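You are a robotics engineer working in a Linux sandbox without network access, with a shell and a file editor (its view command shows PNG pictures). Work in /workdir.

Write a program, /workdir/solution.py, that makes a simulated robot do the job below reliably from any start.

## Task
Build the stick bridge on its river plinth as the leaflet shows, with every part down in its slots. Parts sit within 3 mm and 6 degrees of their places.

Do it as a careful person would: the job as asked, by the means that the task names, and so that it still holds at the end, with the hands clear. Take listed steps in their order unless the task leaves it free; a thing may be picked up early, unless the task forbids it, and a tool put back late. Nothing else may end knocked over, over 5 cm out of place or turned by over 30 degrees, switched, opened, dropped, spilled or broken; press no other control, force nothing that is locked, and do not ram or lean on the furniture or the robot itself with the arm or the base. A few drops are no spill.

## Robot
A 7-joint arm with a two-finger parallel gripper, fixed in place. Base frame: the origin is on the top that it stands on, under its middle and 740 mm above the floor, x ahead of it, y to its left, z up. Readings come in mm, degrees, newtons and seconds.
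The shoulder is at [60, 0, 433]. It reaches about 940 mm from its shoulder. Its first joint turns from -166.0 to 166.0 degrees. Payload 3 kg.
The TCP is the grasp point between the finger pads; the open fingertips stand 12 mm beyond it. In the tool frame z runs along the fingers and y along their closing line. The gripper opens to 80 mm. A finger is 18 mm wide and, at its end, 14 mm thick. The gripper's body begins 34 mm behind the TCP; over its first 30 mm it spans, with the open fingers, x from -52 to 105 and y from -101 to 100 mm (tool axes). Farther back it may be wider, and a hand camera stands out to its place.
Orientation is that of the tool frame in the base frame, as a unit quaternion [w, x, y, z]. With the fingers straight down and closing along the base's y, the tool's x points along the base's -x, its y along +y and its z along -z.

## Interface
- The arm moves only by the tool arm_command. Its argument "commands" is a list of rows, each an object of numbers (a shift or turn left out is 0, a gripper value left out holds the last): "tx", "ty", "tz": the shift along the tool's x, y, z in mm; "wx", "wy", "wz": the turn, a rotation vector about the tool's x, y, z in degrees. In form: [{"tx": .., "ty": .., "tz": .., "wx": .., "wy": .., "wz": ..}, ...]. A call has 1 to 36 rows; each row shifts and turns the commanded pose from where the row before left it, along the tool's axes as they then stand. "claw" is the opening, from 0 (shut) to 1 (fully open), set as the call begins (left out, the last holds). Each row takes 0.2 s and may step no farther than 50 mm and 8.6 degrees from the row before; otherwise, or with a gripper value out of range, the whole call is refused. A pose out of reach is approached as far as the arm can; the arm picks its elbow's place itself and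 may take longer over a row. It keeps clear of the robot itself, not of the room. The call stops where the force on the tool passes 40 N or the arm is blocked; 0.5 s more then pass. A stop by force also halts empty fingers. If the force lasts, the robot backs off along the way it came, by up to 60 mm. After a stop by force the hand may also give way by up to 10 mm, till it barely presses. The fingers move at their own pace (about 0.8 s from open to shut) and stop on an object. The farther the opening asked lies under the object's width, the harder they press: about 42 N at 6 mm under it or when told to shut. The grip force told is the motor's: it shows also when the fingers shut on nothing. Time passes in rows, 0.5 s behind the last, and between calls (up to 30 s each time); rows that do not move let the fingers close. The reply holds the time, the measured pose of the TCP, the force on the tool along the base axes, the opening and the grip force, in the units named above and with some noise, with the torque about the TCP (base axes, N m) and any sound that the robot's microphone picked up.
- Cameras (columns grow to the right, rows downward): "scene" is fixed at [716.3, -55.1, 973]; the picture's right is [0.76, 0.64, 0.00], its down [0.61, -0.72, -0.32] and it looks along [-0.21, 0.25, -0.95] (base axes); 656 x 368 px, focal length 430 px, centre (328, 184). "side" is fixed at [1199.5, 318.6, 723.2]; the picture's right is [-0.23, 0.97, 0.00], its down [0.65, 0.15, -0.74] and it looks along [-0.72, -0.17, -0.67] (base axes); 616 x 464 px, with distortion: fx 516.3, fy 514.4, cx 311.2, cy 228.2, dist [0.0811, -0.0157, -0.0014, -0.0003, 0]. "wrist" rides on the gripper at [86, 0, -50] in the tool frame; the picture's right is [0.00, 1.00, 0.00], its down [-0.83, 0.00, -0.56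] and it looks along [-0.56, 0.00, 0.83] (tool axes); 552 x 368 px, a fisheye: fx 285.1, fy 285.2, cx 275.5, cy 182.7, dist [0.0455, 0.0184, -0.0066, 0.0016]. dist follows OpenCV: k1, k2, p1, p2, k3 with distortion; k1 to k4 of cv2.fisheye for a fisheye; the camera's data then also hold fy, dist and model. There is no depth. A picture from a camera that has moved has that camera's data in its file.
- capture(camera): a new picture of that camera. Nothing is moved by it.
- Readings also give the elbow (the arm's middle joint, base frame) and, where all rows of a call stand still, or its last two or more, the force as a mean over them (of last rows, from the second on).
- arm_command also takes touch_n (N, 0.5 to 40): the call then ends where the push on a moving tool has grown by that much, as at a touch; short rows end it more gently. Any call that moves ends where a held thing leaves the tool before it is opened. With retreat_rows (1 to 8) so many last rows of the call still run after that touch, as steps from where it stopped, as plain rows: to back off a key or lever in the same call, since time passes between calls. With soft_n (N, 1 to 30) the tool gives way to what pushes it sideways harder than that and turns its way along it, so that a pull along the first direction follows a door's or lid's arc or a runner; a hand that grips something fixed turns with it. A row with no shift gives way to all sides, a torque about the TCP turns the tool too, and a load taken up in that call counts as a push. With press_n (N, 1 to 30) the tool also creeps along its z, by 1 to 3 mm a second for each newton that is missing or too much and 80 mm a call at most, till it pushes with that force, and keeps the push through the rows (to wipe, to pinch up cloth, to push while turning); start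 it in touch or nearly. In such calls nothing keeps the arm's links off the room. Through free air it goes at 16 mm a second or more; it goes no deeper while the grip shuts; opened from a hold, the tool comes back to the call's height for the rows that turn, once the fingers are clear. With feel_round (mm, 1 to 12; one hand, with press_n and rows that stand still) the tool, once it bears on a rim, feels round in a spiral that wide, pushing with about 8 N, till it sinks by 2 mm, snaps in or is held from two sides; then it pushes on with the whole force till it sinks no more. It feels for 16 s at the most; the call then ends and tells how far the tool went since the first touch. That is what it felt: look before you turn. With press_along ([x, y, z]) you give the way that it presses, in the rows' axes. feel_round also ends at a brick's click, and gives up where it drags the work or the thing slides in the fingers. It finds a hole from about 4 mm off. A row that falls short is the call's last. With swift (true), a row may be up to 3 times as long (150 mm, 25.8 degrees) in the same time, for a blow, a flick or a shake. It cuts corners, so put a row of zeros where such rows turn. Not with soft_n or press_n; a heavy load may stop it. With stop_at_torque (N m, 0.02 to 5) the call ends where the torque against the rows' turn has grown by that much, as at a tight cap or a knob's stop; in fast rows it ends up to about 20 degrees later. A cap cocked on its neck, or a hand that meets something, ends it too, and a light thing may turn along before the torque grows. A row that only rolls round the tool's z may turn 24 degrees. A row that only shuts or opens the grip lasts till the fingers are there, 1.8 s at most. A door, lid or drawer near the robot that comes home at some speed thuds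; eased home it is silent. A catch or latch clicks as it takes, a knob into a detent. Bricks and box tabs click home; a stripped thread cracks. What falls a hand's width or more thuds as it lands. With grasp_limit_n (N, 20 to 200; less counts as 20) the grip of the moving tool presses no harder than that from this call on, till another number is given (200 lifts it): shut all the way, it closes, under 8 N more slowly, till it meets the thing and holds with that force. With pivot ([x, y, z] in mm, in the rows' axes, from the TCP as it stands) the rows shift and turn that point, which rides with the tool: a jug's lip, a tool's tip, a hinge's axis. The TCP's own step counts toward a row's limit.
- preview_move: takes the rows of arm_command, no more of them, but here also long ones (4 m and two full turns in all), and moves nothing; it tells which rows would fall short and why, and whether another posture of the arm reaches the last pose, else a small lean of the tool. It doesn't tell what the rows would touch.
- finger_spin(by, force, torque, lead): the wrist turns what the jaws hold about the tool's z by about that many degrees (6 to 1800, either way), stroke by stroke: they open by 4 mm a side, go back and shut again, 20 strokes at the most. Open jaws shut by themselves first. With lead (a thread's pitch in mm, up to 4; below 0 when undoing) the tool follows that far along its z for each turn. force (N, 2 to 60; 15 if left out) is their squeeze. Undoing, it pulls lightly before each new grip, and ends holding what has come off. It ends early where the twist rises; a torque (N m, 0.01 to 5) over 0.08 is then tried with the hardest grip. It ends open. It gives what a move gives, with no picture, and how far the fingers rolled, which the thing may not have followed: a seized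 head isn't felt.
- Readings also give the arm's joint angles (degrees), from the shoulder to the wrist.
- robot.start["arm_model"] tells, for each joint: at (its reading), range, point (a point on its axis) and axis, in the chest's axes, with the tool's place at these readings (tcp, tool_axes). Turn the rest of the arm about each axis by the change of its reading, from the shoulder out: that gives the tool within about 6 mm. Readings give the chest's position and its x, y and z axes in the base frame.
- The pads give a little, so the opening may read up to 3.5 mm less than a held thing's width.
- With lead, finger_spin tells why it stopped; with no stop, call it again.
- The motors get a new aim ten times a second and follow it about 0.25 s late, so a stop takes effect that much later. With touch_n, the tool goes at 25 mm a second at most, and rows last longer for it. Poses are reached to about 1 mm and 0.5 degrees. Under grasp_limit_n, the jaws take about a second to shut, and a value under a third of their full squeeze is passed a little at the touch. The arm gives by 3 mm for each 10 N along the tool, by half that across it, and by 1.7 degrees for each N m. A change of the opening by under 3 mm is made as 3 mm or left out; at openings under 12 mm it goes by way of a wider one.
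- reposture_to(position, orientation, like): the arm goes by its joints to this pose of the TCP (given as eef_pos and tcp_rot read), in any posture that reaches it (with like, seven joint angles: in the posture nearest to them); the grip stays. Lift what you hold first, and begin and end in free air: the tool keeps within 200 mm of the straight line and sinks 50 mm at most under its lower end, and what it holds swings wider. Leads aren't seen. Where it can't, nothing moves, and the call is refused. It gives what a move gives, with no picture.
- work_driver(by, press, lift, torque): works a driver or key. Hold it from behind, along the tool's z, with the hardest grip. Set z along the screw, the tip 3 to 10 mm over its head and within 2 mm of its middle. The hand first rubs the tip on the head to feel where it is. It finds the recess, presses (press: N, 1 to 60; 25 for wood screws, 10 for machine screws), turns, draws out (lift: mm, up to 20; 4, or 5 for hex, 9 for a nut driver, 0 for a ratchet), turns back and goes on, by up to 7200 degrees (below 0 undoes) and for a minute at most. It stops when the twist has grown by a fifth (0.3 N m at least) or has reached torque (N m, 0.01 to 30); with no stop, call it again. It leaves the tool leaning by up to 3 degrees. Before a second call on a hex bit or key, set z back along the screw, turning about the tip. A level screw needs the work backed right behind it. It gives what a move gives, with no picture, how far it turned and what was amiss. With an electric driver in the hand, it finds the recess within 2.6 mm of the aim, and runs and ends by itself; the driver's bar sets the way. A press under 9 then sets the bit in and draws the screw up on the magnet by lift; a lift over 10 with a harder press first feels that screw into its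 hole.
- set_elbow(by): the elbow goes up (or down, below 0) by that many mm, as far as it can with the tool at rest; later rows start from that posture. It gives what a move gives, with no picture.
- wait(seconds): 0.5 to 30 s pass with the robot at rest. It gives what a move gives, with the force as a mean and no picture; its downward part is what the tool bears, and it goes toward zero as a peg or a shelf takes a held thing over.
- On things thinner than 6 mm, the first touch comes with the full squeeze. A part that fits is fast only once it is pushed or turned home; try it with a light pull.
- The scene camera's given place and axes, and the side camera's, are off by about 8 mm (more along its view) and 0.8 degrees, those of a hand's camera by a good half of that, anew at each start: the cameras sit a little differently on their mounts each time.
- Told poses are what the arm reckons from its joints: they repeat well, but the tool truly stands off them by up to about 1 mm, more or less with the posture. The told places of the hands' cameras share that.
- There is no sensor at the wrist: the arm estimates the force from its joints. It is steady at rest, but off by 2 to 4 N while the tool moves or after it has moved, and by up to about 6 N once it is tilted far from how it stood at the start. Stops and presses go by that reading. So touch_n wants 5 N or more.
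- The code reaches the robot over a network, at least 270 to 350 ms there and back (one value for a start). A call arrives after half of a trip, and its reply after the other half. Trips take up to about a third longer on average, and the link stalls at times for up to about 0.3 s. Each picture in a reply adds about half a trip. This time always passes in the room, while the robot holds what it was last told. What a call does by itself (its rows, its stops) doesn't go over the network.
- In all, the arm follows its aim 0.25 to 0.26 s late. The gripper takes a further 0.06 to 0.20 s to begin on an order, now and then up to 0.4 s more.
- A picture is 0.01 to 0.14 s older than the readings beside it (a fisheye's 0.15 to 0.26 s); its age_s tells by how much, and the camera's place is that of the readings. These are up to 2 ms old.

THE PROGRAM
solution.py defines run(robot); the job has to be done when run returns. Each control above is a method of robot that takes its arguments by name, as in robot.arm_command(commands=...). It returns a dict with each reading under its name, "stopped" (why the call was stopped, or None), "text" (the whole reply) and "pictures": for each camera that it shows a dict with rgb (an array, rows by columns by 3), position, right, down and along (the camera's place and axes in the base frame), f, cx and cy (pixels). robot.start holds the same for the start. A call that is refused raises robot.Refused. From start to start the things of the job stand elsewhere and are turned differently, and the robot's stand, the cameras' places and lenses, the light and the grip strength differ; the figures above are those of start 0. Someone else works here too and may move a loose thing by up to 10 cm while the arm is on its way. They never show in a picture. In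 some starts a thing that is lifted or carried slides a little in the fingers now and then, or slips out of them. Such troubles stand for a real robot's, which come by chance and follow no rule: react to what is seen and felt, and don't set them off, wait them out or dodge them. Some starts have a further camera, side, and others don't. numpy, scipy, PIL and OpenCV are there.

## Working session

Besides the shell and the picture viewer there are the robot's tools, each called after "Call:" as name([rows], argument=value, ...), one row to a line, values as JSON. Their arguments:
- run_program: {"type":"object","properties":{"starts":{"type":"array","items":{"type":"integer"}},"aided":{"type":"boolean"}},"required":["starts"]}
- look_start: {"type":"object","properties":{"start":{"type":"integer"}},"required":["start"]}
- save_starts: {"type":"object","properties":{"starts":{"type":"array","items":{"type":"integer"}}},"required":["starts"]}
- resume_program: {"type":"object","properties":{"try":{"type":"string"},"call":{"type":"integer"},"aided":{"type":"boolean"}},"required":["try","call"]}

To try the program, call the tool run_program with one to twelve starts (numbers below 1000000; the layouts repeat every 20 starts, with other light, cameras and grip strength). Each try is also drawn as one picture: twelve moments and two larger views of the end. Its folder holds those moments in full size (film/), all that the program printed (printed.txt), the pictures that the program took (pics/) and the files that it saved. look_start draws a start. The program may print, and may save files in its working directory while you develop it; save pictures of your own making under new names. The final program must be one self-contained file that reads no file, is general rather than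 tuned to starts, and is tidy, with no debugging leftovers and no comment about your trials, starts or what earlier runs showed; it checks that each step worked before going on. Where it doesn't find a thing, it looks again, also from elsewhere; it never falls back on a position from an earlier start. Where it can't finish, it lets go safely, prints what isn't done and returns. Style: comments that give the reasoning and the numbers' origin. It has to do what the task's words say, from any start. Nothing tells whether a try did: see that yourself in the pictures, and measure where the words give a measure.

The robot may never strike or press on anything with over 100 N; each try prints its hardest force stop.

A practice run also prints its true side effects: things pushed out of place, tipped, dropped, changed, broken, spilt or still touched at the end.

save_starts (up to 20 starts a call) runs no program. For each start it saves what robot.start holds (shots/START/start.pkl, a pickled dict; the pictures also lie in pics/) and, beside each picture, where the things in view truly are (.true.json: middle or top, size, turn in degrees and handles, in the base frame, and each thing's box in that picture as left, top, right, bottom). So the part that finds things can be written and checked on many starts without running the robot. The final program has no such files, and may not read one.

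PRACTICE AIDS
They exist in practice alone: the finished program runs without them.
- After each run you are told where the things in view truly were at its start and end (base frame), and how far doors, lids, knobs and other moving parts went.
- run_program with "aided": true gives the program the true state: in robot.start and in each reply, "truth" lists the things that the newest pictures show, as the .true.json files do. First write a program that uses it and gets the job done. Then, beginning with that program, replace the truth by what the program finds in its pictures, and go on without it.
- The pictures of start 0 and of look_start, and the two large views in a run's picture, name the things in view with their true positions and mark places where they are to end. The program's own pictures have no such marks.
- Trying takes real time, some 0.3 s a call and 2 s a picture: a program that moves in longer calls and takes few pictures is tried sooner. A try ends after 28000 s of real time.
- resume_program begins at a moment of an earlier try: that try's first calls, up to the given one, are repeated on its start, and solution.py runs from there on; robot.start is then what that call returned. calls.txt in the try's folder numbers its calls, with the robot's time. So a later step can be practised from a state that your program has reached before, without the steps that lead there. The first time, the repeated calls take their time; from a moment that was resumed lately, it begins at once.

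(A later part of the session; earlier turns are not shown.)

```bash
cd /workdir; cat src/f_job.py
```

```text
# ---------------------------------------------------------------------------------------- the job

# Each pad touches with two rows of lands, 0.5 to 6.5 and 10.5 to 17.5 mm above the fingertip. A hold
# closes across a part. It is a place along the part and the height of the fingertips on it, chosen so
# that the lands meet wood: a pier by its body, or high by its posts where the hand must pass over a
# truss. A truss is held only at its middle: held elsewhere it swings as it slides, and its long end
# comes down on a pier. For a part that has fallen over there follow its turn about its length and the
# width that is held, which on a part on its side is counted from its underside.
HOLDS = {'pier': [(0, 11.5), (15, 11.5), (-15, 11.5), (33, 28), (-33, 28), (30, 11.5), (-30, 11.5),
                  (33, -8, 90, 40), (-33, -8, 90, 40), (25, -18.5, 180, 22), (-25, -18.5, 180, 22)],
         'deck': [(0, -4.5), (15, -4.5), (-15, -4.5), (0, 3), (27, -4.5), (-27, -4.5), (35, 3), (-35, 3),
                  (45, -6, 180, 50), (-45, -6, 180, 50), (0, -6, 180, 50)],
         'truss': [(0, TRUSS_TOP - 13), (30, -1.5, 90, TRUSS_TOP), (-30, -1.5, 90, TRUSS_TOP),
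                   (BAY / 2, -1.5, 90, 9), (-BAY / 2, -1.5, 90, 9)],
         'tie': [(0, 5), (10, 5), (-10, 5), (17, 5), (-17, 5), (33, 5), (-33, 5)]}
# A pinch closes along a part, on a pair of its posts or lugs, with one land at a corner of each
# pad. The hand can turn far only about its closing line, so this is what rolls a fallen part upright.
# Given are the land's middle, the width there, and leans of the hand from the part's z, the best first.
PINCHES = {'pier': [((x, 7, 36.5), 16, (45, 55, 70, 90, 30, 15, 0, 110)) for x in (34, -34)],
           'truss': [((x, 1, 67), 24, (45, 60, 30, 90)) for x in (0, BAY, -BAY)]}
# How a part can be left on the board: its turn at rest, and how far it may be tipped from that when it
# is let go. A pier rocks back on to its foot from up to 35 degrees.
RESTS = {'pier': [((0, 0, 0), 0), ((0, 0, 0), 20), ((0, 90, 0), 0), ((90, 0, 0), 0)],
         'deck': [((0, 0, 0), 0), ((0, 90, 0), 0), ((180, 0, 0), 0)],
         'truss': [((90, 0, 0), 0)],
         'tie': [((0, 0, 0), 0)]}
IN_HAND = (2, 1, 2, 0.7, 2, 0.7)      # the pads fix a part but for sliding and swinging between them
SWINGS = [pose((0, 0, 5), (0, a, 0)) for a in (-20, 20)]      # the room left for that on the way
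BERTH = 12          # on the way; the arm cuts corners, for it follows its aim late
NUDGES = ((0, 0), (0, 0), (0, 1.3), (0, -1.3), (2, 0), (-2, 0))      # of the aim, try after try
SLACK = 12          # the open fingers stand 6 mm off each side of a part
GIVE = 3.6          # the pads give, so the opening may read up to 3.5 mm under a held part's width
STANDOFF = 45       # from this far over its hold the camera sees a whole part, and the fingers clear it
SHOVE = 60          # a part that is pushed this far from a wall has room for a finger and its shank
MOST_STEPS = 40     # ten parts, and three more steps for each


class Grip:
    """A way to take a part: the tool's pose on it, and whether the part can go into its slot so.

    The open fingers may come twisted or canted against the part, which they square as they close.
    """

    def __init__(self, on_part, width, cost, final, twist=0, cant=0):
        self.on_part, self.width, self.cant, self.final = on_part, width, cant, final and not cant
        self.cost = cost + 2 * abs(twist) + 4 * abs(cant)
        a = np.radians(abs(twist) + abs(cant))
        self.opening = round(width / np.cos(a) + (30 if cant else 2 * PAD_HALF_WIDTH) * np.tan(a) + SLACK)
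        # Canted, the hand goes so much deeper that the higher finger still has its hold.
        canted = pose((0, 0, 4 + width / 2 * np.sin(a) * bool(cant)), (cant, 0, 0)) @ pose((0, 0, -4))
        self.approach = pose(on_part[:3, 3], (0, 0, twist)) @ pose(-on_part[:3, 3]) @ on_part @ canted


def holds(kind):
    for (rank, hold), flip, lean in itertools.product(enumerate(HOLDS[kind]), (0, 180), either_way(40, 10)):
        along, tip, *fallen = hold
        roll, width = fallen or (0, 2 * SHAPES[kind].high[1])
        a = np.radians(lean)
        height = tip - abs(lean) / 12 * (tip > 4) + PAD_TIP * np.cos(a) + PAD_HALF_WIDTH * abs(np.sin(a))
        on_part = pose(turn=(-roll, 0, 0)) @ pose((0, -width / 2 * (roll == 90), 0), (0, 0, flip)) \
            @ tool_pose((along, 0, height), 0, lean)
        # Only a tie is light and low enough to be turned by the fingers. With the camera
        # leaning far down, it would see the part end-on and measure it too badly for a slot.
        twists = either_way(60 if abs(along) < 20 else 45, 15) if kind == 'tie' else [0]
        for same in EQUALS if roll == 90 else EQUALS[:1]:
            for twist, cant in [*((a, 0) for a in twists), *((0, a) for a in (12, -12, 24, -24))]:
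                yield Grip(same @ on_part, round(width), 6 * rank + abs(lean),
                           not roll and lean >= -10, twist, cant)


def pinches(kind):
    for middle, width, leans in PINCHES.get(kind, ()):
        for (rank, lean), flip, land in itertools.product(enumerate(leans), (0, 180), (5.5, -5.5)):
            on_part = tool_pose(middle, 90, lean) @ pose(turn=(0, 0, flip)) @ pose((land, 0, 3.5 - PAD_TIP))
            yield from (Grip(same @ on_part, width, 60 + 6 * rank, kind == 'truss') for same in EQUALS)


@functools.cache
def grips(kind):
    """The holds and pinches with which the open hand is clear of the part itself."""
    part = SHAPES[kind], np.eye(4)
    return [grip for grip in (*holds(kind), *pinches(kind))
            if grip.opening <= FULL_OPENING and clearance(HAND, grip.approach, *part) > 3
            and clearance(fingers(grip.opening), grip.approach, *part) > MODEL_ERROR]


# One move of a part: the grips to choose from, the goals, and the gap that the hand is to keep there.
# A goal is a pair of poses: where the part is let go, and where it then rests.
Stage = collections.namedtuple('Stage', 'grips goals gap')


def backed(tool, distance):
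    """The pose this far up from a part that is between the fingers, along the faces of the pads."""
    return pose(distance * unit((0, 0, 1) - tool[2, 1] * tool[:3, 1])) @ tool


def strain(tool):
    """A cost for poses near the ends of the reach.

    By the arm's model, the wrist lies 207 mm behind the TCP and 88 mm to one side, and it gets 200 to
    719 mm from the shoulder. The last joint turns by 166 degrees either way.
    """
    back = tool[:3, 3] - 207 * tool[:3, 2] - SHOULDER
    span = np.linalg.norm(back - 88 * unit(back - (back @ tool[:3, 2]) * tool[:3, 2]))
    if not 205 < span < 718 or abs(roll_of(tool)) > 160:
        return np.inf
    return 3 * max(220 - span, 0) + 10 * max(span - 708, 0)


def toil(grip, start):
    """The cost of taking a part that lies so."""
    take = start @ grip.approach
    return grip.cost + strain(take) + strain(backed(take, STANDOFF))


def effort(tool):
    """Turning costs a little, and so does a lean outward, where the wrist is near its dead point."""
    return abs(roll_of(tool)) / 20 + 20 * max(tool[:2, 2] @ unit((tool[:3, 3] - SHOULDER)[:2]), 0)


class Builder:
    """Takes the parts to their slots."""

    def __init__(self, robot):
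        self.arm = Arm(robot)
        self.scene = Scene(robot, self.arm)
        self.load, self.held = None, None      # the part in the fingers, and its pose in the tool frame
        self.grip, self.origin = None, None    # how that part was taken, and from where
        self.centre = 0                        # the y in the tool frame at which the camera sees the pads meet
        self.failed_grips = set()

    # Getting about.

    def fits(self, tool, opening, part=None, gap=2.5):
        """Whether the arm may get to a pose with a gap to all things; the fingers may touch the part."""
        # Tilted by over 75 degrees, or by 37 to its side, the hand would lay the wrist on the table.
        if tool[2, 2] > -0.25 or abs(tool[2, 1]) > 0.6 or strain(tool) == np.inf:
            return False
        scene, pads, skin = self.scene, fingers(opening), moved(tool, HAND.skin)
        if min(skin[:, 2].min(), scene.headroom(skin).min()) <= gap \
                or moved(tool, pads.corners)[:, 2].min() <= 1:
            return False
        return all(clearance(HAND, tool, *thing) > gap and clearance(pads, tool, *thing) > finger_gap
                   for things, finger_gap in ((scene.fixtures(), 0.5), (scene.placed(part), 1.5))
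                   for thing in things)

    def arch(self, start, goal, load=None, held=None):
        """The lowest arch, from over start to over goal, on which hand and load give all a berth."""
        points = [HAND.skin, fingers(FULL_OPENING).skin[::2], fingers(0).corners]
        if load:
            points += [moved(swing @ held, load.shape.skin[::5]) for swing in SWINGS]
        path = [start, *steps(start, goal, 15, 6)]
        swept = np.array([moved(T, np.vstack(points)) - (0, 0, T[2, 3]) for T in path])
        needed = np.maximum(RACK_TOP + BERTH - swept[..., 2], -self.scene.headroom(swept))
        things = [(*thing, BERTH) for thing in [*self.scene.placed(load), (STAND, np.eye(4))]]
        # Someone may have moved a part by 100 mm; of those that stand free, a pier is over the racks.
        things += [(p.shape, p.T, 110) for p in self.scene.loose() if p.kind == 'pier' and p is not load]
        for shape, T, margin in things:
            level = pose((*T[:2, 3], 0), (0, 0, heading(T[:3, 0])))
            corners, flat = moved(inv(level) @ T, shape.corners), moved(inv(level), swept)
            over = np.all(((flat > corners.min(0) - margin) & (flat < corners.max(0) + margin))[..., :2], -1)
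            needed[over] = np.maximum(needed, corners[:, 2].max() + BERTH - flat[..., 2])[over]
        heights = maximum_filter1d(needed.max(1), 3)
        heights[[0, -1]] = np.maximum(heights[[0, -1]], (start[2, 3], goal[2, 3]))
        bends = [0]
        while bends[-1] < len(path) - 1:        # as a string lies that is drawn tight over these heights
            rise = heights[bends[-1] + 1:] - heights[bends[-1]]
            bends.append(bends[-1] + 1 + np.argmax((rise - 1) / np.arange(1, len(rise) + 1)))
        return [raised(path[k], heights[k] - path[k][2, 3]) for k in bends]

    def straighten(self):
        self.arm.straighten(heading(self.scene.plinth[:3, 3] - SHOULDER))
        self.check_load()

    def travel(self, goal, opening=None):
        """Goes up, over and down. Where the arm falls short of that, it is straightened and tries again."""
        for again in (False, True):
            if again:
                self.straighten()
            up, *over = self.arch(self.arm.tool, goal, self.load, self.held)
            for leg in ([up], over, [goal]):
                if max(apart(self.arm.tool, leg[-1])) > 2:
                    free = self.arm.move(*leg, opening=opening)
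                    self.check_load()
                    if not free:
                        raise Retry(f'the arm was stopped: {self.arm.stopped}')
                    if max(apart(self.arm.tool, leg[-1])) > 6:
                        debug('SHORT', vec(inv(leg[-1]) @ self.arm.tool))
                        break
            else:
                return
        raise Retry(f"the arm doesn't get to {pose_name(goal)}")

    def look_round(self, place, height=170, count=4):
        """Pictures of a place from above, from up to so many sides."""
        arm, views = self.arm, []
        arm.move(raised(arm.tool, max(height - arm.tool[2, 3], 0)), opening=FULL_OPENING)
        # Where the arm can't stand over the place, it looks from nearer the plinth.
        stands = [(pose((*(place + (self.scene.plinth[:3, 3] - place) * share)[:2], height)),
                   tool_pose((-back, 0, 0), 0, lean))
                  for share, back, lean in ((0, 45, 0), (0, 0, 20), (0.25, 0, 20), (0.5, 0, 20))]
        first = roll_of(arm.tool)
        for roll in sorted((-135, -45, 45, 135), key=lambda roll: abs(roll - first)):
            if arm.twist > 75:      # past a quarter turn, the wrist rolls over
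                self.straighten()
            yaw = heading(place - SHOULDER) + MID_ROLL + roll
            poses = (at @ pose(turn=(0, 0, yaw)) @ tool for at, tool in stands)
            T = next((T for T in poses if self.fits(T, FULL_OPENING, gap=10) and arm.reaches([T])), None)
            if T is not None:
                with contextlib.suppress(Retry):
                    self.travel(T)
                views.append(arm.look())
            if len(views) == count:
                break
        return views

    # Keeping track.

    def on_board(self, *xs):
        return [moved(self.scene.plinth, np.array([x, BOARD.middle[1], 0])) for x in xs]

    def find_kit(self, views):
        """Finds the parts where the kit has laid them out, upright and level."""
        for count in (1, 3):
            if any(map(self.scene.missing, LOOKS)):
                for place in self.on_board(230, -230):
                    views += self.look_round(place, 200, count)
                for kind in LOOKS:
                    self.scene.search(kind, views)
        debug('parts', *self.scene.loose())

    def find_strays(self):
        """Finds the missing parts: where they were last, or else anywhere on the board.

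        Nothing is carried while a part is missing, for it may lie just where the load is to go.
        """
        scene = self.scene
        elsewhere = self.on_board(0, 150, -150, 300, -300)
        while any(map(scene.missing, LOOKS)):
            if not scene.last_seen and not elsewhere:
                raise Stuck('not found: ' + ', '.join(filter(scene.missing, LOOKS)))
            place = (scene.last_seen or elsewhere).pop(0)
            if views := self.look_round(place):
                scene.refresh(place, views)
                for kind in LOOKS:
                    while scene.missing(kind) and scene.hunt(kind, place, views):
                        pass
        scene.last_seen = []

    def lose(self, parts, why):
        self.scene.forget(parts)
        raise Retry(why)

    def check_load(self):
        if self.load and self.arm.opening < self.grip.width - GIVE:
            part, self.load = self.load, None
            part.T = self.arm.tool @ self.held
            self.lose([part], f'the {part} slipped out of the fingers')

    def inspect(self):
        """Checks that what is built is still in place."""
        if any(slot.part for slot in self.scene.slots):
            parts = self.scene.displaced(self.look_round(self.scene.plinth[:3, 3], 200))
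            if parts:
                self.lose(parts, 'out of place: ' + ', '.join(map(str, parts)))

    # Taking.

    def ways(self, part, start, stage):
        """The grips that take a part from a pose to a stage, each with the numbers of such goals."""
        ranks = {grip: toil(grip, start) + effort(start @ grip.approach) for grip in stage.grips}
< truncated lines 274-276 >
...ot in self.failed_grips and self.fits(take, grip.opening, part):
                puts = [release @ grip.on_part for release, _ in stage.goals]
                # Best is a goal that is near, with little turning, and with the fingers down.
                costs = [abs(roll_of(put) - roll_of(take) / 2) + np.linalg.norm(put[:3, 3] - take[:3, 3]) / 5
                         + 100 * put[2, 2] + 5 * effort(put) for put in puts]
                yield from ((grip, k) for k in np.argsort(costs)
                            if self.fits(puts[k], grip.width + SLACK, part, stage.gap))

    def plan(self, part, start, stage, *later):
        """The grip and the goal of the first such way that the arm says it can go, and go on from."""
        goes_on = functools.cache(lambda k: not later or self.plan(part, stage.goals[k][1], later[0]))
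        for grip, group in itertools.groupby(self.ways(part, start, stage), lambda way: way[0]):
            take = start @ grip.approach
            fetch = [*self.arch(self.arm.tool, backed(take, STANDOFF)), backed(take, STANDOFF), take]
            for _, k in itertools.islice(group, 8):
                put = stage.goals[k][0] @ grip.on_part
                carry = self.arch(take, raised(put, 25), part, inv(grip.on_part))
                if self.arm.reaches([*fetch, *carry, put]):
                    if goes_on(k):
                        return grip, stage.goals[k]
                elif not self.arm.reaches([*fetch, carry[0]]):
                    break
        return None

    def places(self, part):
        """Goals in the roomiest spots of the board. On its front row a lying truss juts over the edge."""
        scene, shape = self.scene, part.shape
        things = [*scene.placed(part), *scene.racks]
        spots = moved(scene.plinth, box(range(-300, 301, 60), np.arange(BOARD.low[1] + 25, 0, 45), (0,)))
        room = np.min([other.distance(moved(inv(T), spots)) for other, T in things], axis=0)
        far = np.linalg.norm(spots - scene.plinth[:3, 3], axis=1)
        spots = spots[np.argsort(far / 5 - np.minimum(room, 70))]
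        goals = []
        for spot, yaw, (turn, tip) in itertools.product(spots[:6], range(0, 360, 30), RESTS[part.kind]):
            at = pose(spot, (0, 0, heading(scene.plinth[:3, 0]) + yaw))
            turned = (at @ pose(turn=(a, 0, 0)) @ pose(turn=turn) @ pose(-shape.middle) for a in (tip, 0))
            release, rest = (raised(T, BOARD_Z - moved(T, shape.corners)[:, 2].min()) for T in turned)
            if all(clearance(shape, rest, *other) > 10 for other in things):
                goals += [(release @ same, rest @ same) for same in EQUALS]
        return goals

    def squared(self, held):
        """The load's pose in the tool frame, once the pads have squared it and brought it to their centre."""
        held = pose(turn=-turn_of(held @ self.grip.on_part) * (1, 0, 1)) @ held
        return pose((0, self.centre - (held @ self.grip.on_part)[1, 3], 0)) @ held

    def take(self, part, grip):
        """Looks at the part closely and grips it."""
        arm, scene = self.arm, self.scene
        debug('TAKE', part, vec(grip.on_part), vec(inv(grip.on_part) @ grip.approach)[3:])
        self.failed_grips.add(grip)
        self.travel(backed(part.T @ grip.approach, STANDOFF), grip.opening)
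        view = arm.look()
        T, share = locate(part.shape, part.T, [view], scene.placed(part), 6, 5, LYING)
        debug('  close look', vec(inv(part.T) @ T), share)
        gone = {*scene.gone(view), *([part] if share < SURE else [])}
        if gone:
            self.failed_grips.remove(grip)
            self.lose(gone, 'moved: ' + ', '.join(map(str, gone)))
        part.T = T
        take = part.T @ grip.approach
        arm.move(backed(take, 16))
        arm.feel(take, 5)
        arm.settle(take, 0.7)
        if apart(arm.tool, take)[0] < 2.5:
            arm.set_opening(0)
        debug('  gripped', arm.opening, vec(inv(take) @ arm.tool))
        if not grip.width - GIVE < arm.opening < (grip.width + 1.5 if grip.final else grip.opening - 8):
            arm.set_opening(grip.opening)
            self.lose([part], f'the fingers missed the {part}')
        self.failed_grips.remove(grip)
        held = inv(arm.tool) @ part.T if np.allclose(grip.approach, grip.on_part) else inv(grip.on_part)
        self.load, self.grip, self.origin = part, grip, part.T
        self.held = self.squared(held)
        # Squared, it may reach under the edge of the stand, and must come out before it can rise.
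        under = 6 - STAND.distance(moved(arm.tool @ self.held, part.shape.skin)).min()
        if under > 0:
            arm.move(raised(arm.tool, 16), pose((under, 0, 16)) @ arm.tool, shift=8)

    # Setting down.

    def see_load(self):
        """Measures the part in the fingers against what is built; gives the arm's error."""
        self.check_load()
        view, part, scene = self.arm.look(), self.load, self.scene
        error = scene.register(view, [(part.shape, view.tool @ self.held)])
        tool, others, held = inv(error) @ view.tool, scene.placed(part), self.squared(self.held)
        # Its weight may have drawn it down between the pads, and a push may have shifted and turned it.
        sunk = [raised(tool @ held, -drop) for drop in np.arange(0, 15, 0.25)]
        pushed = [tool @ pose((x, 0, z), (0, a, 0)) @ held for x, z, a in itertools.product(
            either_way(6, 1.5), either_way(6, 1.5), either_way(9, 1.5))]
        part.T, share = max((best_fit(part.shape, poses, step, [view], others, IN_HAND, tool)
                             for poses, step in ((sunk, 0.5), (pushed, 1.5))), key=lambda found: found[1])
        debug('SLIDE' if np.abs(slide := vec(inv(tool) @ part.T @ inv(self.held))).max() > 2 or share < 0.5 else '  in hand', part.kind, slide, share)
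        keep([view], scene.placed())
        if share < LIKELY:
            raise Retry(f"the {part.kind} doesn't show where the fingers should hold it")
        self.held = inv(tool) @ part.T
        if share > CLEAR:
            self.centre = (self.held @ self.grip.on_part)[1, 3]
        return error

    def lower(self, goal, depth):
        """Lowers the load into a slot that is so deep, till it is under the rim."""
        arm, part = self.arm, self.load
        hover = depth + BERTH + part.shape.radius / 6       # clear even if it has slid, and swung by 10 degrees
        self.travel(raised(goal @ inv(self.held), hover))
        for nudge in NUDGES:
            for _ in range(3):
                put = self.see_load() @ goal @ pose((*nudge, 0)) @ inv(self.held)
                miss, tilt = apart(arm.tool, raised(put, hover))
                if miss < 5 and tilt < 1.5:
                    break
                arm.move(raised(put, hover))
            arm.settle(raised(put, depth + 2), lever=0.7 * part.shape.radius)
            self.check_load()
            arm.feel(raised(put, -1.5), 1.2)     # slowly: at speed a graze reads as a touch
            debug('  pushed to', vec(inv(put) @ arm.tool))
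            self.see_load()
            off = misfit(part.shape, part.T, goal)
            debug('  seat', off.min(0), off.max(0))
            if off[:, 2].max() < depth - 1:
                return
            debug('AGAIN', part, off[:, 2].min(), off[:, 2].max())
            arm.move(raised(put, hover), shift=10)
        raise Retry(f"the {part.kind} doesn't go in")

    def let_go(self):
        """Opens a little and lifts off. The arm is too stiff to follow a bevel, but a freed part does."""
        self.arm.set_opening(self.grip.width + SLACK)
        self.load = None
        self.arm.move(backed(self.arm.tool, STANDOFF), shift=15)

    def set_down(self, height):
        """Lowers the tool to a height, or till the load touches something, and lets go."""
        self.arm.feel(raised(self.arm.tool, height - self.arm.tool[2, 3]), 3)
        self.load.T = self.arm.tool @ self.held
        self.let_go()

    def put_down(self, goal):
        put = goal @ inv(self.held)
        self.travel(raised(put, 25))
        self.arm.settle(raised(put, 15))
        self.set_down(put[2, 3])

    def put_back(self):
        """Returns a load to where it was taken, or else sets it down on what is below."""
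        with contextlib.suppress(Retry):
            if self.load:
                self.put_down(self.origin)
        if self.load:
            self.set_down(0)

    def look_across(self, part):
        """A picture of a part from its side."""
        place = moved(part.T, part.shape.middle) + (0, 0, 110)
        poses = [tool_pose(place, heading(part.T[:3, 1]) + flip, lean)
                 for lean in (0, 15) for flip in (0, 180)]
        for T in sorted(poses, key=lambda T: abs(roll_of(T)) > 110):
            if self.fits(T, FULL_OPENING, gap=10):
                with contextlib.suppress(Retry):
                    self.travel(T, FULL_OPENING)
                break
        return self.arm.look()

    # The whole.

    def insert(self, part, grip, slot, goal):
        self.take(part, grip)
        self.lower(goal, slot.depth)
        self.let_go()
        if not self.scene.check_seat(part, slot, [self.arm.look(), self.look_across(part)]):
            raise Retry(f'the {slot} is not down in its slots')

    def relay(self, part, last):
        """Leaves a part on the board so that it needs a move less to its slot; tells if there was a way."""
        places, stages = self.places(part), [last]
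        plain = [grip for grip in grips(part.kind) if not grip.cant]
        for _ in range(3):
            goals = [place for place in places if any(self.ways(part, place[1], stages[0]))]
            debug('  relay goals', len(goals), len(places))
            if plan := self.plan(part, part.T, Stage(grips(part.kind), goals, 6), *stages):
                grip, (release, rest) = plan
                self.take(part, grip)
                debug('RELAY', vec(grip.on_part), vec(inv(self.scene.plinth) @ release))
                self.put_down(release)
                if max(apart(release, rest)) > 1:       # it has yet to settle
                    self.scene.forget([part])
                return True
            stages.insert(0, Stage(plain, goals, 6))
        return False

    def shove(self, part):
        """Pushes a part that no grip gets at toward more room, with shut fingers; tells if it could."""
        arm, scene = self.arm, self.scene
        things, middle = [*scene.placed(part), *scene.racks], moved(part.T, part.shape.middle)
        heights = moved(part.T, part.shape.corners)[:, 2]
        open_board = moved(scene.plinth, np.array([0, -125, 0]))      # the strip in front of the plinth

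        def room(shift):
            return min(clearance(part.shape, pose(shift) @ part.T, *thing) for thing in things)

        ways = [pose(turn=(0, 0, a))[:3, 0] for a in range(0, 360, 10)]
        ways = [way for way in ways if min(room(s * way) for s in range(5, SHOVE + 1, 5)) > -3
                and over_board(moved(inv(scene.plinth), middle + SHOVE * way), -15)]
        ways.sort(key=lambda way: np.linalg.norm(middle + SHOVE * way - open_board) / 5 - room(SHOVE * way))
        for way, z, yaw, lean in itertools.product(
                ways, np.arange(heights.min() + 2, heights.max() - 2, 4), range(0, 360, 45), (0, 20)):
            line = [tool_pose((*(middle + s * way)[:2], z), heading(way) + yaw, lean) @ pose((0, 0, -PAD_TIP))
                    for s in range(-160, SHOVE, 5)]
            touches = (k for k, T in enumerate(line) if clearance(fingers(0), T, part.shape, part.T) < 0)
            first = next(touches, 0)
            line = line[max(first - 2, 0):first + SHOVE // 5]
            if first > 1 and self.fits(line[0], 0) and all(self.fits(T, 0, part) for T in line) \
                    and arm.reaches([raised(line[0], 40), line[0], line[-1]]):
                debug('SHOVE', part, way, z, yaw, lean)
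                self.travel(raised(line[0], 40), 0)
                if arm.move(line[0], touch_n=TOUCH):
                    arm.feel(line[-1], 4)
                arm.move(raised(arm.tool, 40))
                part.T = pose(SHOVE * way) @ part.T
                scene.forget([part])
                return True
        return False

    def work_on(self, slot):
        """Fills a slot, or else brings a part for it nearer to where it can be taken well."""
        self.straighten()
        scene, goal = self.scene, self.scene.goal(slot)
        parts = sorted((p for p in scene.loose() if p.kind == slot.kind), key=lambda p: apart(p.T, goal)[0])
        # A part that has fallen on to the plinth or the bridge is in the way of the others.
        parts = [p for p in parts if any(clearance(p.shape, p.T, *b) < 15 for b in scene.built())] or parts
        last = Stage([g for g in grips(slot.kind) if g.final], [(goal @ same,) * 2 for same in EQUALS], 2.5)
        # Of all parts that will do, one with an easy grip goes first: that may make room round the others.
        for (low, high), part in itertools.product(itertools.pairwise((0, 1, 15, 45, np.inf)), parts):
            choice = [grip for grip in last.grips if low <= toil(grip, part.T) < high]
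            if plan := self.plan(part, part.T, last._replace(grips=choice)):
                grip, (goal, _) = plan
                return self.insert(part, grip, slot, goal)
        if not any(self.relay(part, last) for part in parts) and not any(map(self.shove, parts)):
            raise Stuck(f'no part can be brought to the {slot}')

    def build(self):
        """Fills the slots in their order. After a mishap it first finds all parts and checks the bridge."""
        scene, upset = self.scene, False
        for _ in range(MOST_STEPS):
            try:
                if not scene.calibrated:
                    self.find_kit(scene.calibrate(scene.find_plinth()))
                self.put_back()
                self.find_strays()
                slot = next((slot for slot in scene.slots if not slot.part), None)
                if upset or not slot:
                    self.inspect()
                if not slot:
                    return
                upset = False
                self.work_on(slot)
            except (Retry, self.arm.robot.Refused) as why:
                debug('retry', why)
                print('Once more:', why)
                upset = True
        raise Stuck('too many steps went wrong')


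def run(robot):
    builder = Builder(robot)
    try:
        builder.build()
        print('The bridge is built: all parts are down in their slots.')
    except Exception as why:        # whatever the cause, nothing may be left hanging in the fingers
        debug('ERROR', traceback.format_exc()[-600:] * (not isinstance(why, Stuck)))
        empty = [str(slot) for slot in builder.scene.slots if not slot.part]
        print(f'Stopped: {why}. Not done:', '; '.join(empty) or 'the last check')
    builder.put_back()
    builder.arm.move(raised(builder.arm.tool, 100))
```

```bash
cd /workdir; cat src/b_vision.py; cat src/d_arm.py
```

```text
# --------------------------------------------------------------------------------------- pictures

def camera_pose(picture):
    """The camera's told pose: x right, y down, z along its view."""
    T = pose(picture['position'])
    axes = np.column_stack([picture[name] for name in ('right', 'down', 'along')])
    T[:3, :3] = Rotation.from_matrix(axes).as_matrix()
    return T


def sample(image, pixels):
    """The image's values at pixels (any shape, last axis column and row); 0 outside."""
    flat = pixels.reshape(-1, 2).astype(np.float32)
    grid = np.resize(flat, (len(flat) // 1024 + 1, 1024, 2))     # remap limits a side's length
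    values = cv2.remap(image, grid, None, cv2.INTER_LINEAR)
    return values.reshape(-1, *image.shape[2:])[:len(flat)].reshape(pixels.shape[:-1] + image.shape[2:])


def ramp(value, low, high):
    return np.clip((value - low) / (high - low), 0, 1)


def colours(rgb):
    """How surely each pixel shows each of the kit's materials (0 to 1).

    Ratios of the channels hardly change with the light. In the logarithms of red/green and
    green/blue, grey is near (0.05, 0.05), the board (0.5, 0.2), the woods (0.1, 0.3) to (0.55, 0.85)
    and the ties (0.2, 0.9); only the plinth's blue and green have less red than green.
    """
    r, g, b = cv2.split(np.log(rgb + 12))
    red, yellow = r - g, g - b
    paint = ramp(-red, 0.03, 0.1)
    bleached = ramp(rgb[..., 1], 238, 248) * ramp(yellow, 0.03, 0.06)     # a deck in full light
    wood = np.maximum(ramp(yellow - red / 3, 0.11, 0.18), bleached) * (1 - paint)
    return {'paint': paint, 'wood': wood, 'yellow': ramp(yellow - 1.5 * red, 0.25, 0.45) * wood,
            'board': ramp(red, 0.25, 0.35) * (1 - wood)}


class View:
    """One picture, with the pose of its camera and the things of the robot that show in it."""

    def __init__(self, picture, camera, tool=None, blockers=()):
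        self.picture, self.camera, self.tool, self.blockers = picture, camera, tool, list(blockers)
        self.rgb = cv2.GaussianBlur(picture['rgb'].astype(np.float32), (0, 0), 0.7)
        # Edges of colour count for more than edges of brightness, which shadows and grain make too.
        r, g, b = cv2.split(self.rgb)
        self.tones = cv2.merge([(r + g + b) / 3, 1.2 * (r - g), 1.5 * (g - b)])
        self.slopes = {}
        self.colours = colours(self.rgb)

    def pixels(self, points, frame=np.eye(4)):
        """Where points, given in a frame, show in the picture (OpenCV's lens models)."""
        x, y, z = np.moveaxis(moved(inv(self.camera) @ frame, points), -1, 0)
        p, k = self.picture, self.picture.get('dist', np.zeros(5))
        if p.get('model') == 'fisheye':
            r = np.hypot(x, y) + 1e-9
            angle = np.minimum(np.arctan2(r, z), 1.5)
            scale = angle * np.polyval([*k[::-1], 1], angle ** 2) / r
        else:
            z = np.maximum(z, 1)
            r2 = np.minimum((x * x + y * y) / (z * z), 1)
            scale = (1 + r2 * (k[0] + r2 * k[1])) / z
        return np.stack([p['f'] * x * scale + p['cx'], p.get('fy', p['f']) * y * scale + p['cy']], -1)

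    def shows(self, pixels, border=3):
        rows, columns = self.rgb.shape[:2]
        return np.all((pixels > border) & (pixels < (columns - 1 - border, rows - 1 - border)), -1)

    def hidden(self, points, frame, others):
        """Whether any of the placed shapes, or the hand, hides each point."""
        eye, hidden = self.camera[:3, 3], np.zeros(len(points), bool)
        points = moved(frame, points)
        rays = unit(points - eye)
        for shape, T in [*others, *self.blockers]:
            to_middle = moved(T, shape.middle) - eye
            near = ~hidden & (np.linalg.norm(np.cross(rays, to_middle), axis=1) < shape.radius)
            if near.any():
                into = inv(T)
                hidden[near] = shape.hides(moved(into, eye), moved(into, points[near]))
        return hidden

    def uncovered(self, placed):
        """A mask of the pixels that show neither the hand nor any of the placed shapes."""
        mask = np.ones(self.rgb.shape[:2], np.uint8)
        for shape, T in [*placed, *self.blockers]:
            for outline in shape.outlines:
                ahead = moved(inv(self.camera) @ T, outline)[:, 2] > 5
                if ahead.sum() > 2:
                    pixels = self.pixels(outline[ahead], T).round().astype(np.int32)
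                    cv2.fillConvexPoly(mask, cv2.convexHull(pixels), 0)
        return cv2.erode(mask, np.ones((7, 7), np.uint8), borderValue=0)

    def filled(self, shape, T, colour, others):
        """For each of a shape's inner points that is in view, whether the picture has this colour."""
        pixels = self.pixels(shape.inner, T)
        return sample(self.colours[colour], pixels)[self.shows(pixels) & ~self.hidden(shape.inner, T, others)]

    def edges(self, shape, T, placed):
        """A shape's edge points that no placed shape hides, and the edges' directions there."""
        sight = unit(moved(inv(T), self.camera[:3, 3]) - shape.points)
        one, other = (np.sum(n * sight, 1) for n in np.split(shape.normals, 2, axis=1))
        outline = (one > 0) != (other > 0)
        # A face that is seen nearly edge-on is too thin a stripe to have two edges.
        crease = shape.sharp & (np.minimum(one, other) > 0.2)
        crosswise = np.abs(np.sum(shape.tangents * sight, 1)) < 0.95
        use = np.flatnonzero((outline | crease) & crosswise & self.shows(self.pixels(shape.points, T)))
        lifted = shape.points[use] + 0.15 * unit(shape.normals[use, :3] + shape.normals[use, 3:])
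        use = use[~self.hidden(lifted, T, placed)]
        return shape.points[use], shape.tangents[use]

    def across(self, points, tangents, T):
        """Pixels of edge points, with the unit vectors across their edges."""
        at = self.pixels(points, T)
        along = unit(self.pixels(points + 0.2 * tangents, T) - at)
        return at, along[..., ::-1] * (1, -1)

    def zoom(self, points, T):
        """Pixels to the mm at each point."""
        return self.picture['f'] / np.linalg.norm(moved(T, points) - self.camera[:3, 3], axis=1)

    def match(self, at, normal, reach):
        """How far across each edge the picture's own edge lies, and how clear that is (0 to 1)."""
        most = np.ceil(np.max(reach)) + 8
        steps = np.arange(-most, most + 0.1, 0.5)
        lines = at[:, None] + steps[:, None] * normal[:, None]
        along = (normal[:, ::-1] * (1, -1))[:, None]
        profile = sum(sample(self.tones, lines + k * along) for k in (-1.2, 0, 1.2)) / 3
        slope = np.linalg.norm(profile[:, 2:] - profile[:, :-2], axis=2)
        # Slopes are shares of the brightness there; the 30 keeps the grain of dark places small.
        slope *= self.shows(lines[:, 1:-1], 1) / (30 + profile[:, 12:-12, 0].mean(1, keepdims=True))
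        before, here, after, steps = slope[:, 11:-13], slope[:, 12:-12], slope[:, 13:-11], steps[13:-13]
        # Grain and stacked sticks make rows of edges; a part's own edge has a quiet side.
        busy = cv2.dilate(slope, np.ones((1, 9)))
        strength = np.maximum(here - np.minimum(busy[:, 4:-20], busy[:, 20:-4]), 0)
        # The nearest strong peak wins. Noise makes slopes of 0.01, and 0.06 is a plain edge.
        merit = ((here >= before) & (here > after)) * np.minimum(strength, 0.25) ** 0.7 \
            * np.exp(-(steps / np.reshape(reach, (-1, 1))) ** 2)
        pick = np.arange(len(at)), merit.argmax(1)
        before, here, after = before[pick], here[pick], after[pick]
        fine = np.clip(0.5 * (before - after) / (before - 2 * here + after - 1e-9), -1, 1)   # a parabola
        return steps[pick[1]] + 0.5 * fine, ramp(strength[pick], 0.01, 0.06) * (merit[pick] > 0)

    def edginess(self, at, normal, blur):
        """How much the picture has an edge of this direction near each pixel (0 to 1)."""
        if blur not in self.slopes:
            light = 30 + cv2.GaussianBlur(self.tones[..., 0], (0, 0), 3)
            dx, dy = (cv2.Sobel(self.tones, -1, k, 1 - k) / 8 / light[..., None] for k in (1, 0))
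            # With its angle doubled, an edge's direction can be averaged whichever side is lighter.
            field = cv2.merge([np.sum(dx * dx - dy * dy, 2), np.sum(2 * dx * dy, 2)])
            size = np.linalg.norm(field, axis=2, keepdims=True) + 1e-9
            field *= np.clip((np.sqrt(size) - 0.015) / 0.12, 0, 1) / size
            self.slopes[blur] = cv2.GaussianBlur(field, (0, 0), blur)
        field = sample(self.slopes[blur], at)
        x, y = normal[..., 0], normal[..., 1]
        return np.maximum(field[..., 0] * (x * x - y * y) + field[..., 1] * 2 * x * y, 0)


ROUNDS = ((2, 4), (1, 3), (0.5, 2), (0.4, 1.5))      # an edge is sought within so many mm or pixels


def adjust(group, views, place, spread, others, rounds=ROUNDS):
    """Fits the edges of a rigid group of placed shapes to pictures.

    place(x, view) is the motion of the group for the unknowns x, and spread is how far each unknown
    may be expected to lie from 0. Gives x, and the share of the edges that were found in place.
    """
    spread = np.asarray(spread, float)
    x, share = np.zeros(len(spread)), 0.0
    nudges = np.eye(len(x)) * 0.01
    for mm, pixels in rounds:
        found = []
        for view in views:
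            motion, nudged = place(x, view), [place(x + d, view) for d in nudges]
            placed = [(shape, motion @ T) for shape, T in group]
            for shape, T in group:
                points, tangents = view.edges(shape, motion @ T, [*placed, *others])
                if len(points):
                    at, normal = view.across(points, tangents, motion @ T)
                    zoom = view.zoom(points, motion @ T)
                    reach = np.maximum(pixels, mm * zoom)
                    found.append(np.column_stack(
                        [*view.match(at, normal, reach), reach, np.maximum(1, MODEL_ERROR * zoom),
                         *(np.sum((view.pixels(points, M @ T) - at) * normal, 1) / 0.01 for M in nudged)]))
        if sum(map(len, found)) < 20:
            return x, 0.0
        found = np.vstack(found)
        (miss, clear, reach, play), slope = found[:, :4].T, found[:, 4:]
        step = np.zeros(len(x))
        for scale in np.geomspace(1, 0.3, 5):       # sheds wrong matches by degrees
            weight = clear / play ** 2 / (1 + ((miss - slope @ step) / (scale * reach)) ** 2) ** 2
            step = np.linalg.solve(slope.T @ (weight[:, None] * slope) + np.diag(spread ** -2),
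                                   slope.T @ (weight * miss) - x / spread ** 2)
        x = x + step
        share = np.mean(clear * np.exp(-((miss - slope @ step) / play) ** 2 / 2))
    return x, share


def fit_group(group, frame, views, others, spread, rounds=ROUNDS):
    """The motion that fits a group; spread is for shifts and turns along the frame's axes."""
    back = inv(frame)

    def place(x, view=None):
        return frame @ pose(x[:3], x[3:]) @ back

    x, share = adjust(group, views, place, spread, others, rounds)
    return place(x), share


def fit(shape, T, views, others, spread, frame=None):
    """A shape's pose near T; spread is about its middle along the base axes, or in a given frame."""
    frame = pose(moved(T, shape.middle)) if frame is None else frame
    motion, share = fit_group([(shape, T)], frame, views, others, spread)
    return motion @ T, share


def ranked(shape, poses, views, others, step):
    """Poses that lie step mm apart near the first one, those that meet most edges first."""
    poses = np.array(poses)
    turns, score = poses[:, :3, :3].transpose(0, 2, 1), np.zeros(len(poses))
    for view in views:
        points, tangents = view.edges(shape, poses[0], [(shape, poses[0]), *others])
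        if len(points):
            every = len(points) // 150 + 1
            blur = max(1, round(step * np.median(view.zoom(points, poses[0])) / 2))
            points, tangents = points[::every], tangents[::every]
            at, normal = view.across(points @ turns + poses[:, None, :3, 3], tangents @ turns, np.eye(4))
            score += every * view.edginess(at, normal, blur).sum(1)
    return poses[np.argsort(-score)]


def best_fit(shape, poses, step, views, others, spread, frame=None):
    """The best fit from the first pose and from the likeliest others, and its share of edges.

    Wood grain and the joints between sticks are edges too, so one fit alone may lock on to them.
    The first pose is the expected one: a fit from another must be clearly better.
    """
    starts = [poses[0]]
    for T in ranked(shape, poses, views, others, step)[:300]:
        if len(starts) < 7 and all(np.abs(moved(T - old, shape.corners)).max() > 2 * step for old in starts):
            starts.append(T)
    fits = [fit(shape, T, views, others, spread, frame) for T in starts]
    T, _ = max(fits, key=lambda found: found[1] + 0.03 * (found is fits[0]))
    return fit(shape, T, views, others, spread, frame)


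# ---------------------------------------------------------------------------------------- the arm

SHOULDER = np.array([60, 0, 433])
FULL_OPENING, MOST_ROWS, MOST_TURN = 80, 36, 8.4      # a row may turn by 8.6 degrees
PAD_HALF_WIDTH, PAD_TIP = 9, 12      # a finger is 18 mm wide and ends 12 mm beyond the TCP
MID_ROLL = 45       # the last joint is in mid range when the camera looks this far left of outward
# A stop at 40 N takes effect up to 0.35 s late, and the arm pushes with 3.3 N a mm: coming down by
# 7 mm a row, it can't get over 80 N on a thing that it doesn't know of.
MOST_SINK = 7
TOUCH = 8           # N; the estimate of the force is off by up to 6
HIGH = 340          # from here the fingers can sink by 50 mm and still pass over the leaflet

# The gripper's body, the box on its back, the camera on its stalk and the wrist, in the tool frame.
HAND = Shape([box((-32, 32), (-102, 102), (-110, -34)), box((-52, 0), (-25, 25), (-110, -34)),
              box((0, 110), (-27, 27), (-110, -34)), box((-55, 55), (-55, 55), (-250, -110))], spacing=6)
# The robot's own stand: a plate that overhangs the table from 69 mm up.
STAND = Shape([box((-205, 148), (-135, 218), (0, 102))], spacing=10)


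@functools.cache
def fingers(opening, margin=0):
    """Both fingers in the tool frame: the pads, and the shanks that flare out behind them."""
    y, m = opening / 2, margin
    x = PAD_HALF_WIDTH + m
    pad = box((-x, x), (y - m / 2, y + 14 + m), (-11 - m, PAD_TIP))
    shank = prism([(y + 5 - m, -11), (y + 14 + m, -2), (y + 29 + m, -24), (y + 29 + m, -36),
                   (y + 5 - m, -36)], 0, -x - 1, x + 1)
    return Shape(both_sides(1, pad, shank), spacing=3)


class Stuck(Exception):
    """A step that can't be done."""


class Retry(Exception):
    """A step that went wrong, but can be begun again."""


def roll_of(tool):
    """About how far the last joint stands from the middle of its range at this pose."""
    return wrap(yaw_of(tool) - heading(tool[:3, 3] - SHOULDER) - MID_ROLL)


def steps(A, B, shift, turn, sink=np.inf):
    """Poses from A to B, so far apart at most; the hand turns the way its last joint has room for."""
    yaw = wrap(yaw_of(B) - yaw_of(A))
    if abs(yaw) > 30:
        swing = wrap(heading(B[:3, 3] - SHOULDER) - heading(A[:3, 3] - SHOULDER))
        yaw = roll_of(B) - roll_of(A) + swing

    def spun(T, by):
        return pose(T[:3, 3], (0, 0, by)) @ pose(-T[:3, 3]) @ T

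    unspun = spun(B, -yaw)
    distance, tilt = apart(A, unspun)
    count = int(max(distance / shift, (abs(yaw) + tilt) / turn, (A[2, 3] - B[2, 3]) / sink)) + 1
    return [spun(between(A, unspun, k / count), yaw * k / count) for k in range(1, count + 1)]


def rows_along(start, path, *limits):
    rows = []
    for goal in path:
        for T in steps(start, goal, *limits):
            step, start = inv(start) @ T, T
            rows.append(dict(zip(('tx', 'ty', 'tz', 'wx', 'wy', 'wz'),
                                 map(float, [*step[:3, 3], *turn_of(step)]))))
    return rows


class Arm:
    """Moves the tool, and knows where it and its camera are."""

    def __init__(self, robot):
        self.robot = robot
        self.read(robot.start)
        self.told_mount = inv(self.tool) @ camera_pose(robot.start['pictures']['wrist'])
        self.mount = self.told_mount

    def read(self, reply):
        w, x, y, z = reply['tcp_rot']
        self.tool = pose(reply['eef_pos'])
        self.tool[:3, :3] = Rotation.from_quat([x, y, z, w]).as_matrix()
        self.opening, self.stopped = reply['grip_width'], reply.get('stopped')
        self.twist = max(abs(reply['joint angles'][k]) for k in (2, 4))       # of upper arm and forearm

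    def reaches(self, path):
        """Whether the arm can follow these poses from where it is."""
        rows = rows_along(self.tool, path, 400, 60)[:MOST_ROWS]
        try:
            return 'fall short' not in self.robot.preview_move(commands=rows)['text']
        except self.robot.Refused:      # it is too long a way
            return False

    def move(self, *path, shift=40, opening=None, **options):
        """Goes straight from pose to pose, shift mm a row; tells whether nothing stopped it."""
        rows = rows_along(self.tool, path, shift, MOST_TURN, MOST_SINK)
        if opening is not None:
            options['claw'] = min(opening / FULL_OPENING, 1)
        for first in range(0, len(rows), MOST_ROWS):
            reply = self.robot.arm_command(commands=rows[first:first + MOST_ROWS], **options)
            self.read(reply)
            if self.stopped or 'out of reach' in reply['text']:
                break
        return not self.stopped

    def feel(self, goal, shift):
        """Goes to a pose, or till it touches. The force is only estimated, so a touch must repeat."""
        left = np.inf
        while not self.move(goal, shift=shift, touch_n=TOUCH) and apart(self.tool, goal)[0] < left - 1:
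            left = apart(self.tool, goal)[0]

    def straighten(self, outward):
        """Goes high up toward a heading, with the elbow on top and the wrist in line.

        Left to itself, the arm swings its elbow out and rolls its wrist over a little more with
        each move, till joints are at their ends.
        """
        self.move(raised(self.tool, max(HIGH - self.tool[2, 3], 0)))
        home = pose(SHOULDER * (1, 1, 0), (0, 0, outward)) @ tool_pose((600, 0, HIGH), MID_ROLL)
        x, y, z, w = Rotation.from_matrix(home[:3, :3]).as_quat()
        joints = [outward, 13, 0, 117, 0, 50, -MID_ROLL]      # the arm in one upright plane, at that pose
        if self.tool[2, 3] > 120:       # the tool may sink by 50 mm on this way
            with contextlib.suppress(self.robot.Refused):
                self.read(self.robot.reposture_to(position=home[:3, 3].tolist(),
                                                  orientation=[w, x, y, z], like=joints))

    def settle(self, goal, tolerance=0.4, lever=50):
        """Goes to a pose closely, also a lever's length from the TCP: a single move is up to 1.3 mm off."""
        for _ in range(4):
            miss = np.linalg.norm((self.tool[:3, 3] - goal[:3, 3]) * (1, 1, 0.5))
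            there = max(miss, lever * np.radians(apart(self.tool, goal)[1])) < tolerance
            if there or not self.move(goal, shift=15):
                break

    def set_opening(self, opening):
        self.read(self.robot.arm_command(commands=[{}], claw=opening / FULL_OPENING))

    def look(self):
        """A picture from the hand. Its axes tell the tool's turn more finely than the readings do."""
        picture = self.robot.capture(camera='wrist')['pictures']['wrist']
        self.tool[:3, :3] = (camera_pose(picture) @ inv(self.told_mount))[:3, :3]
        tool = self.tool.copy()
        return View(picture, tool @ self.mount, tool, [(fingers(round(self.opening), 1), tool)])
```

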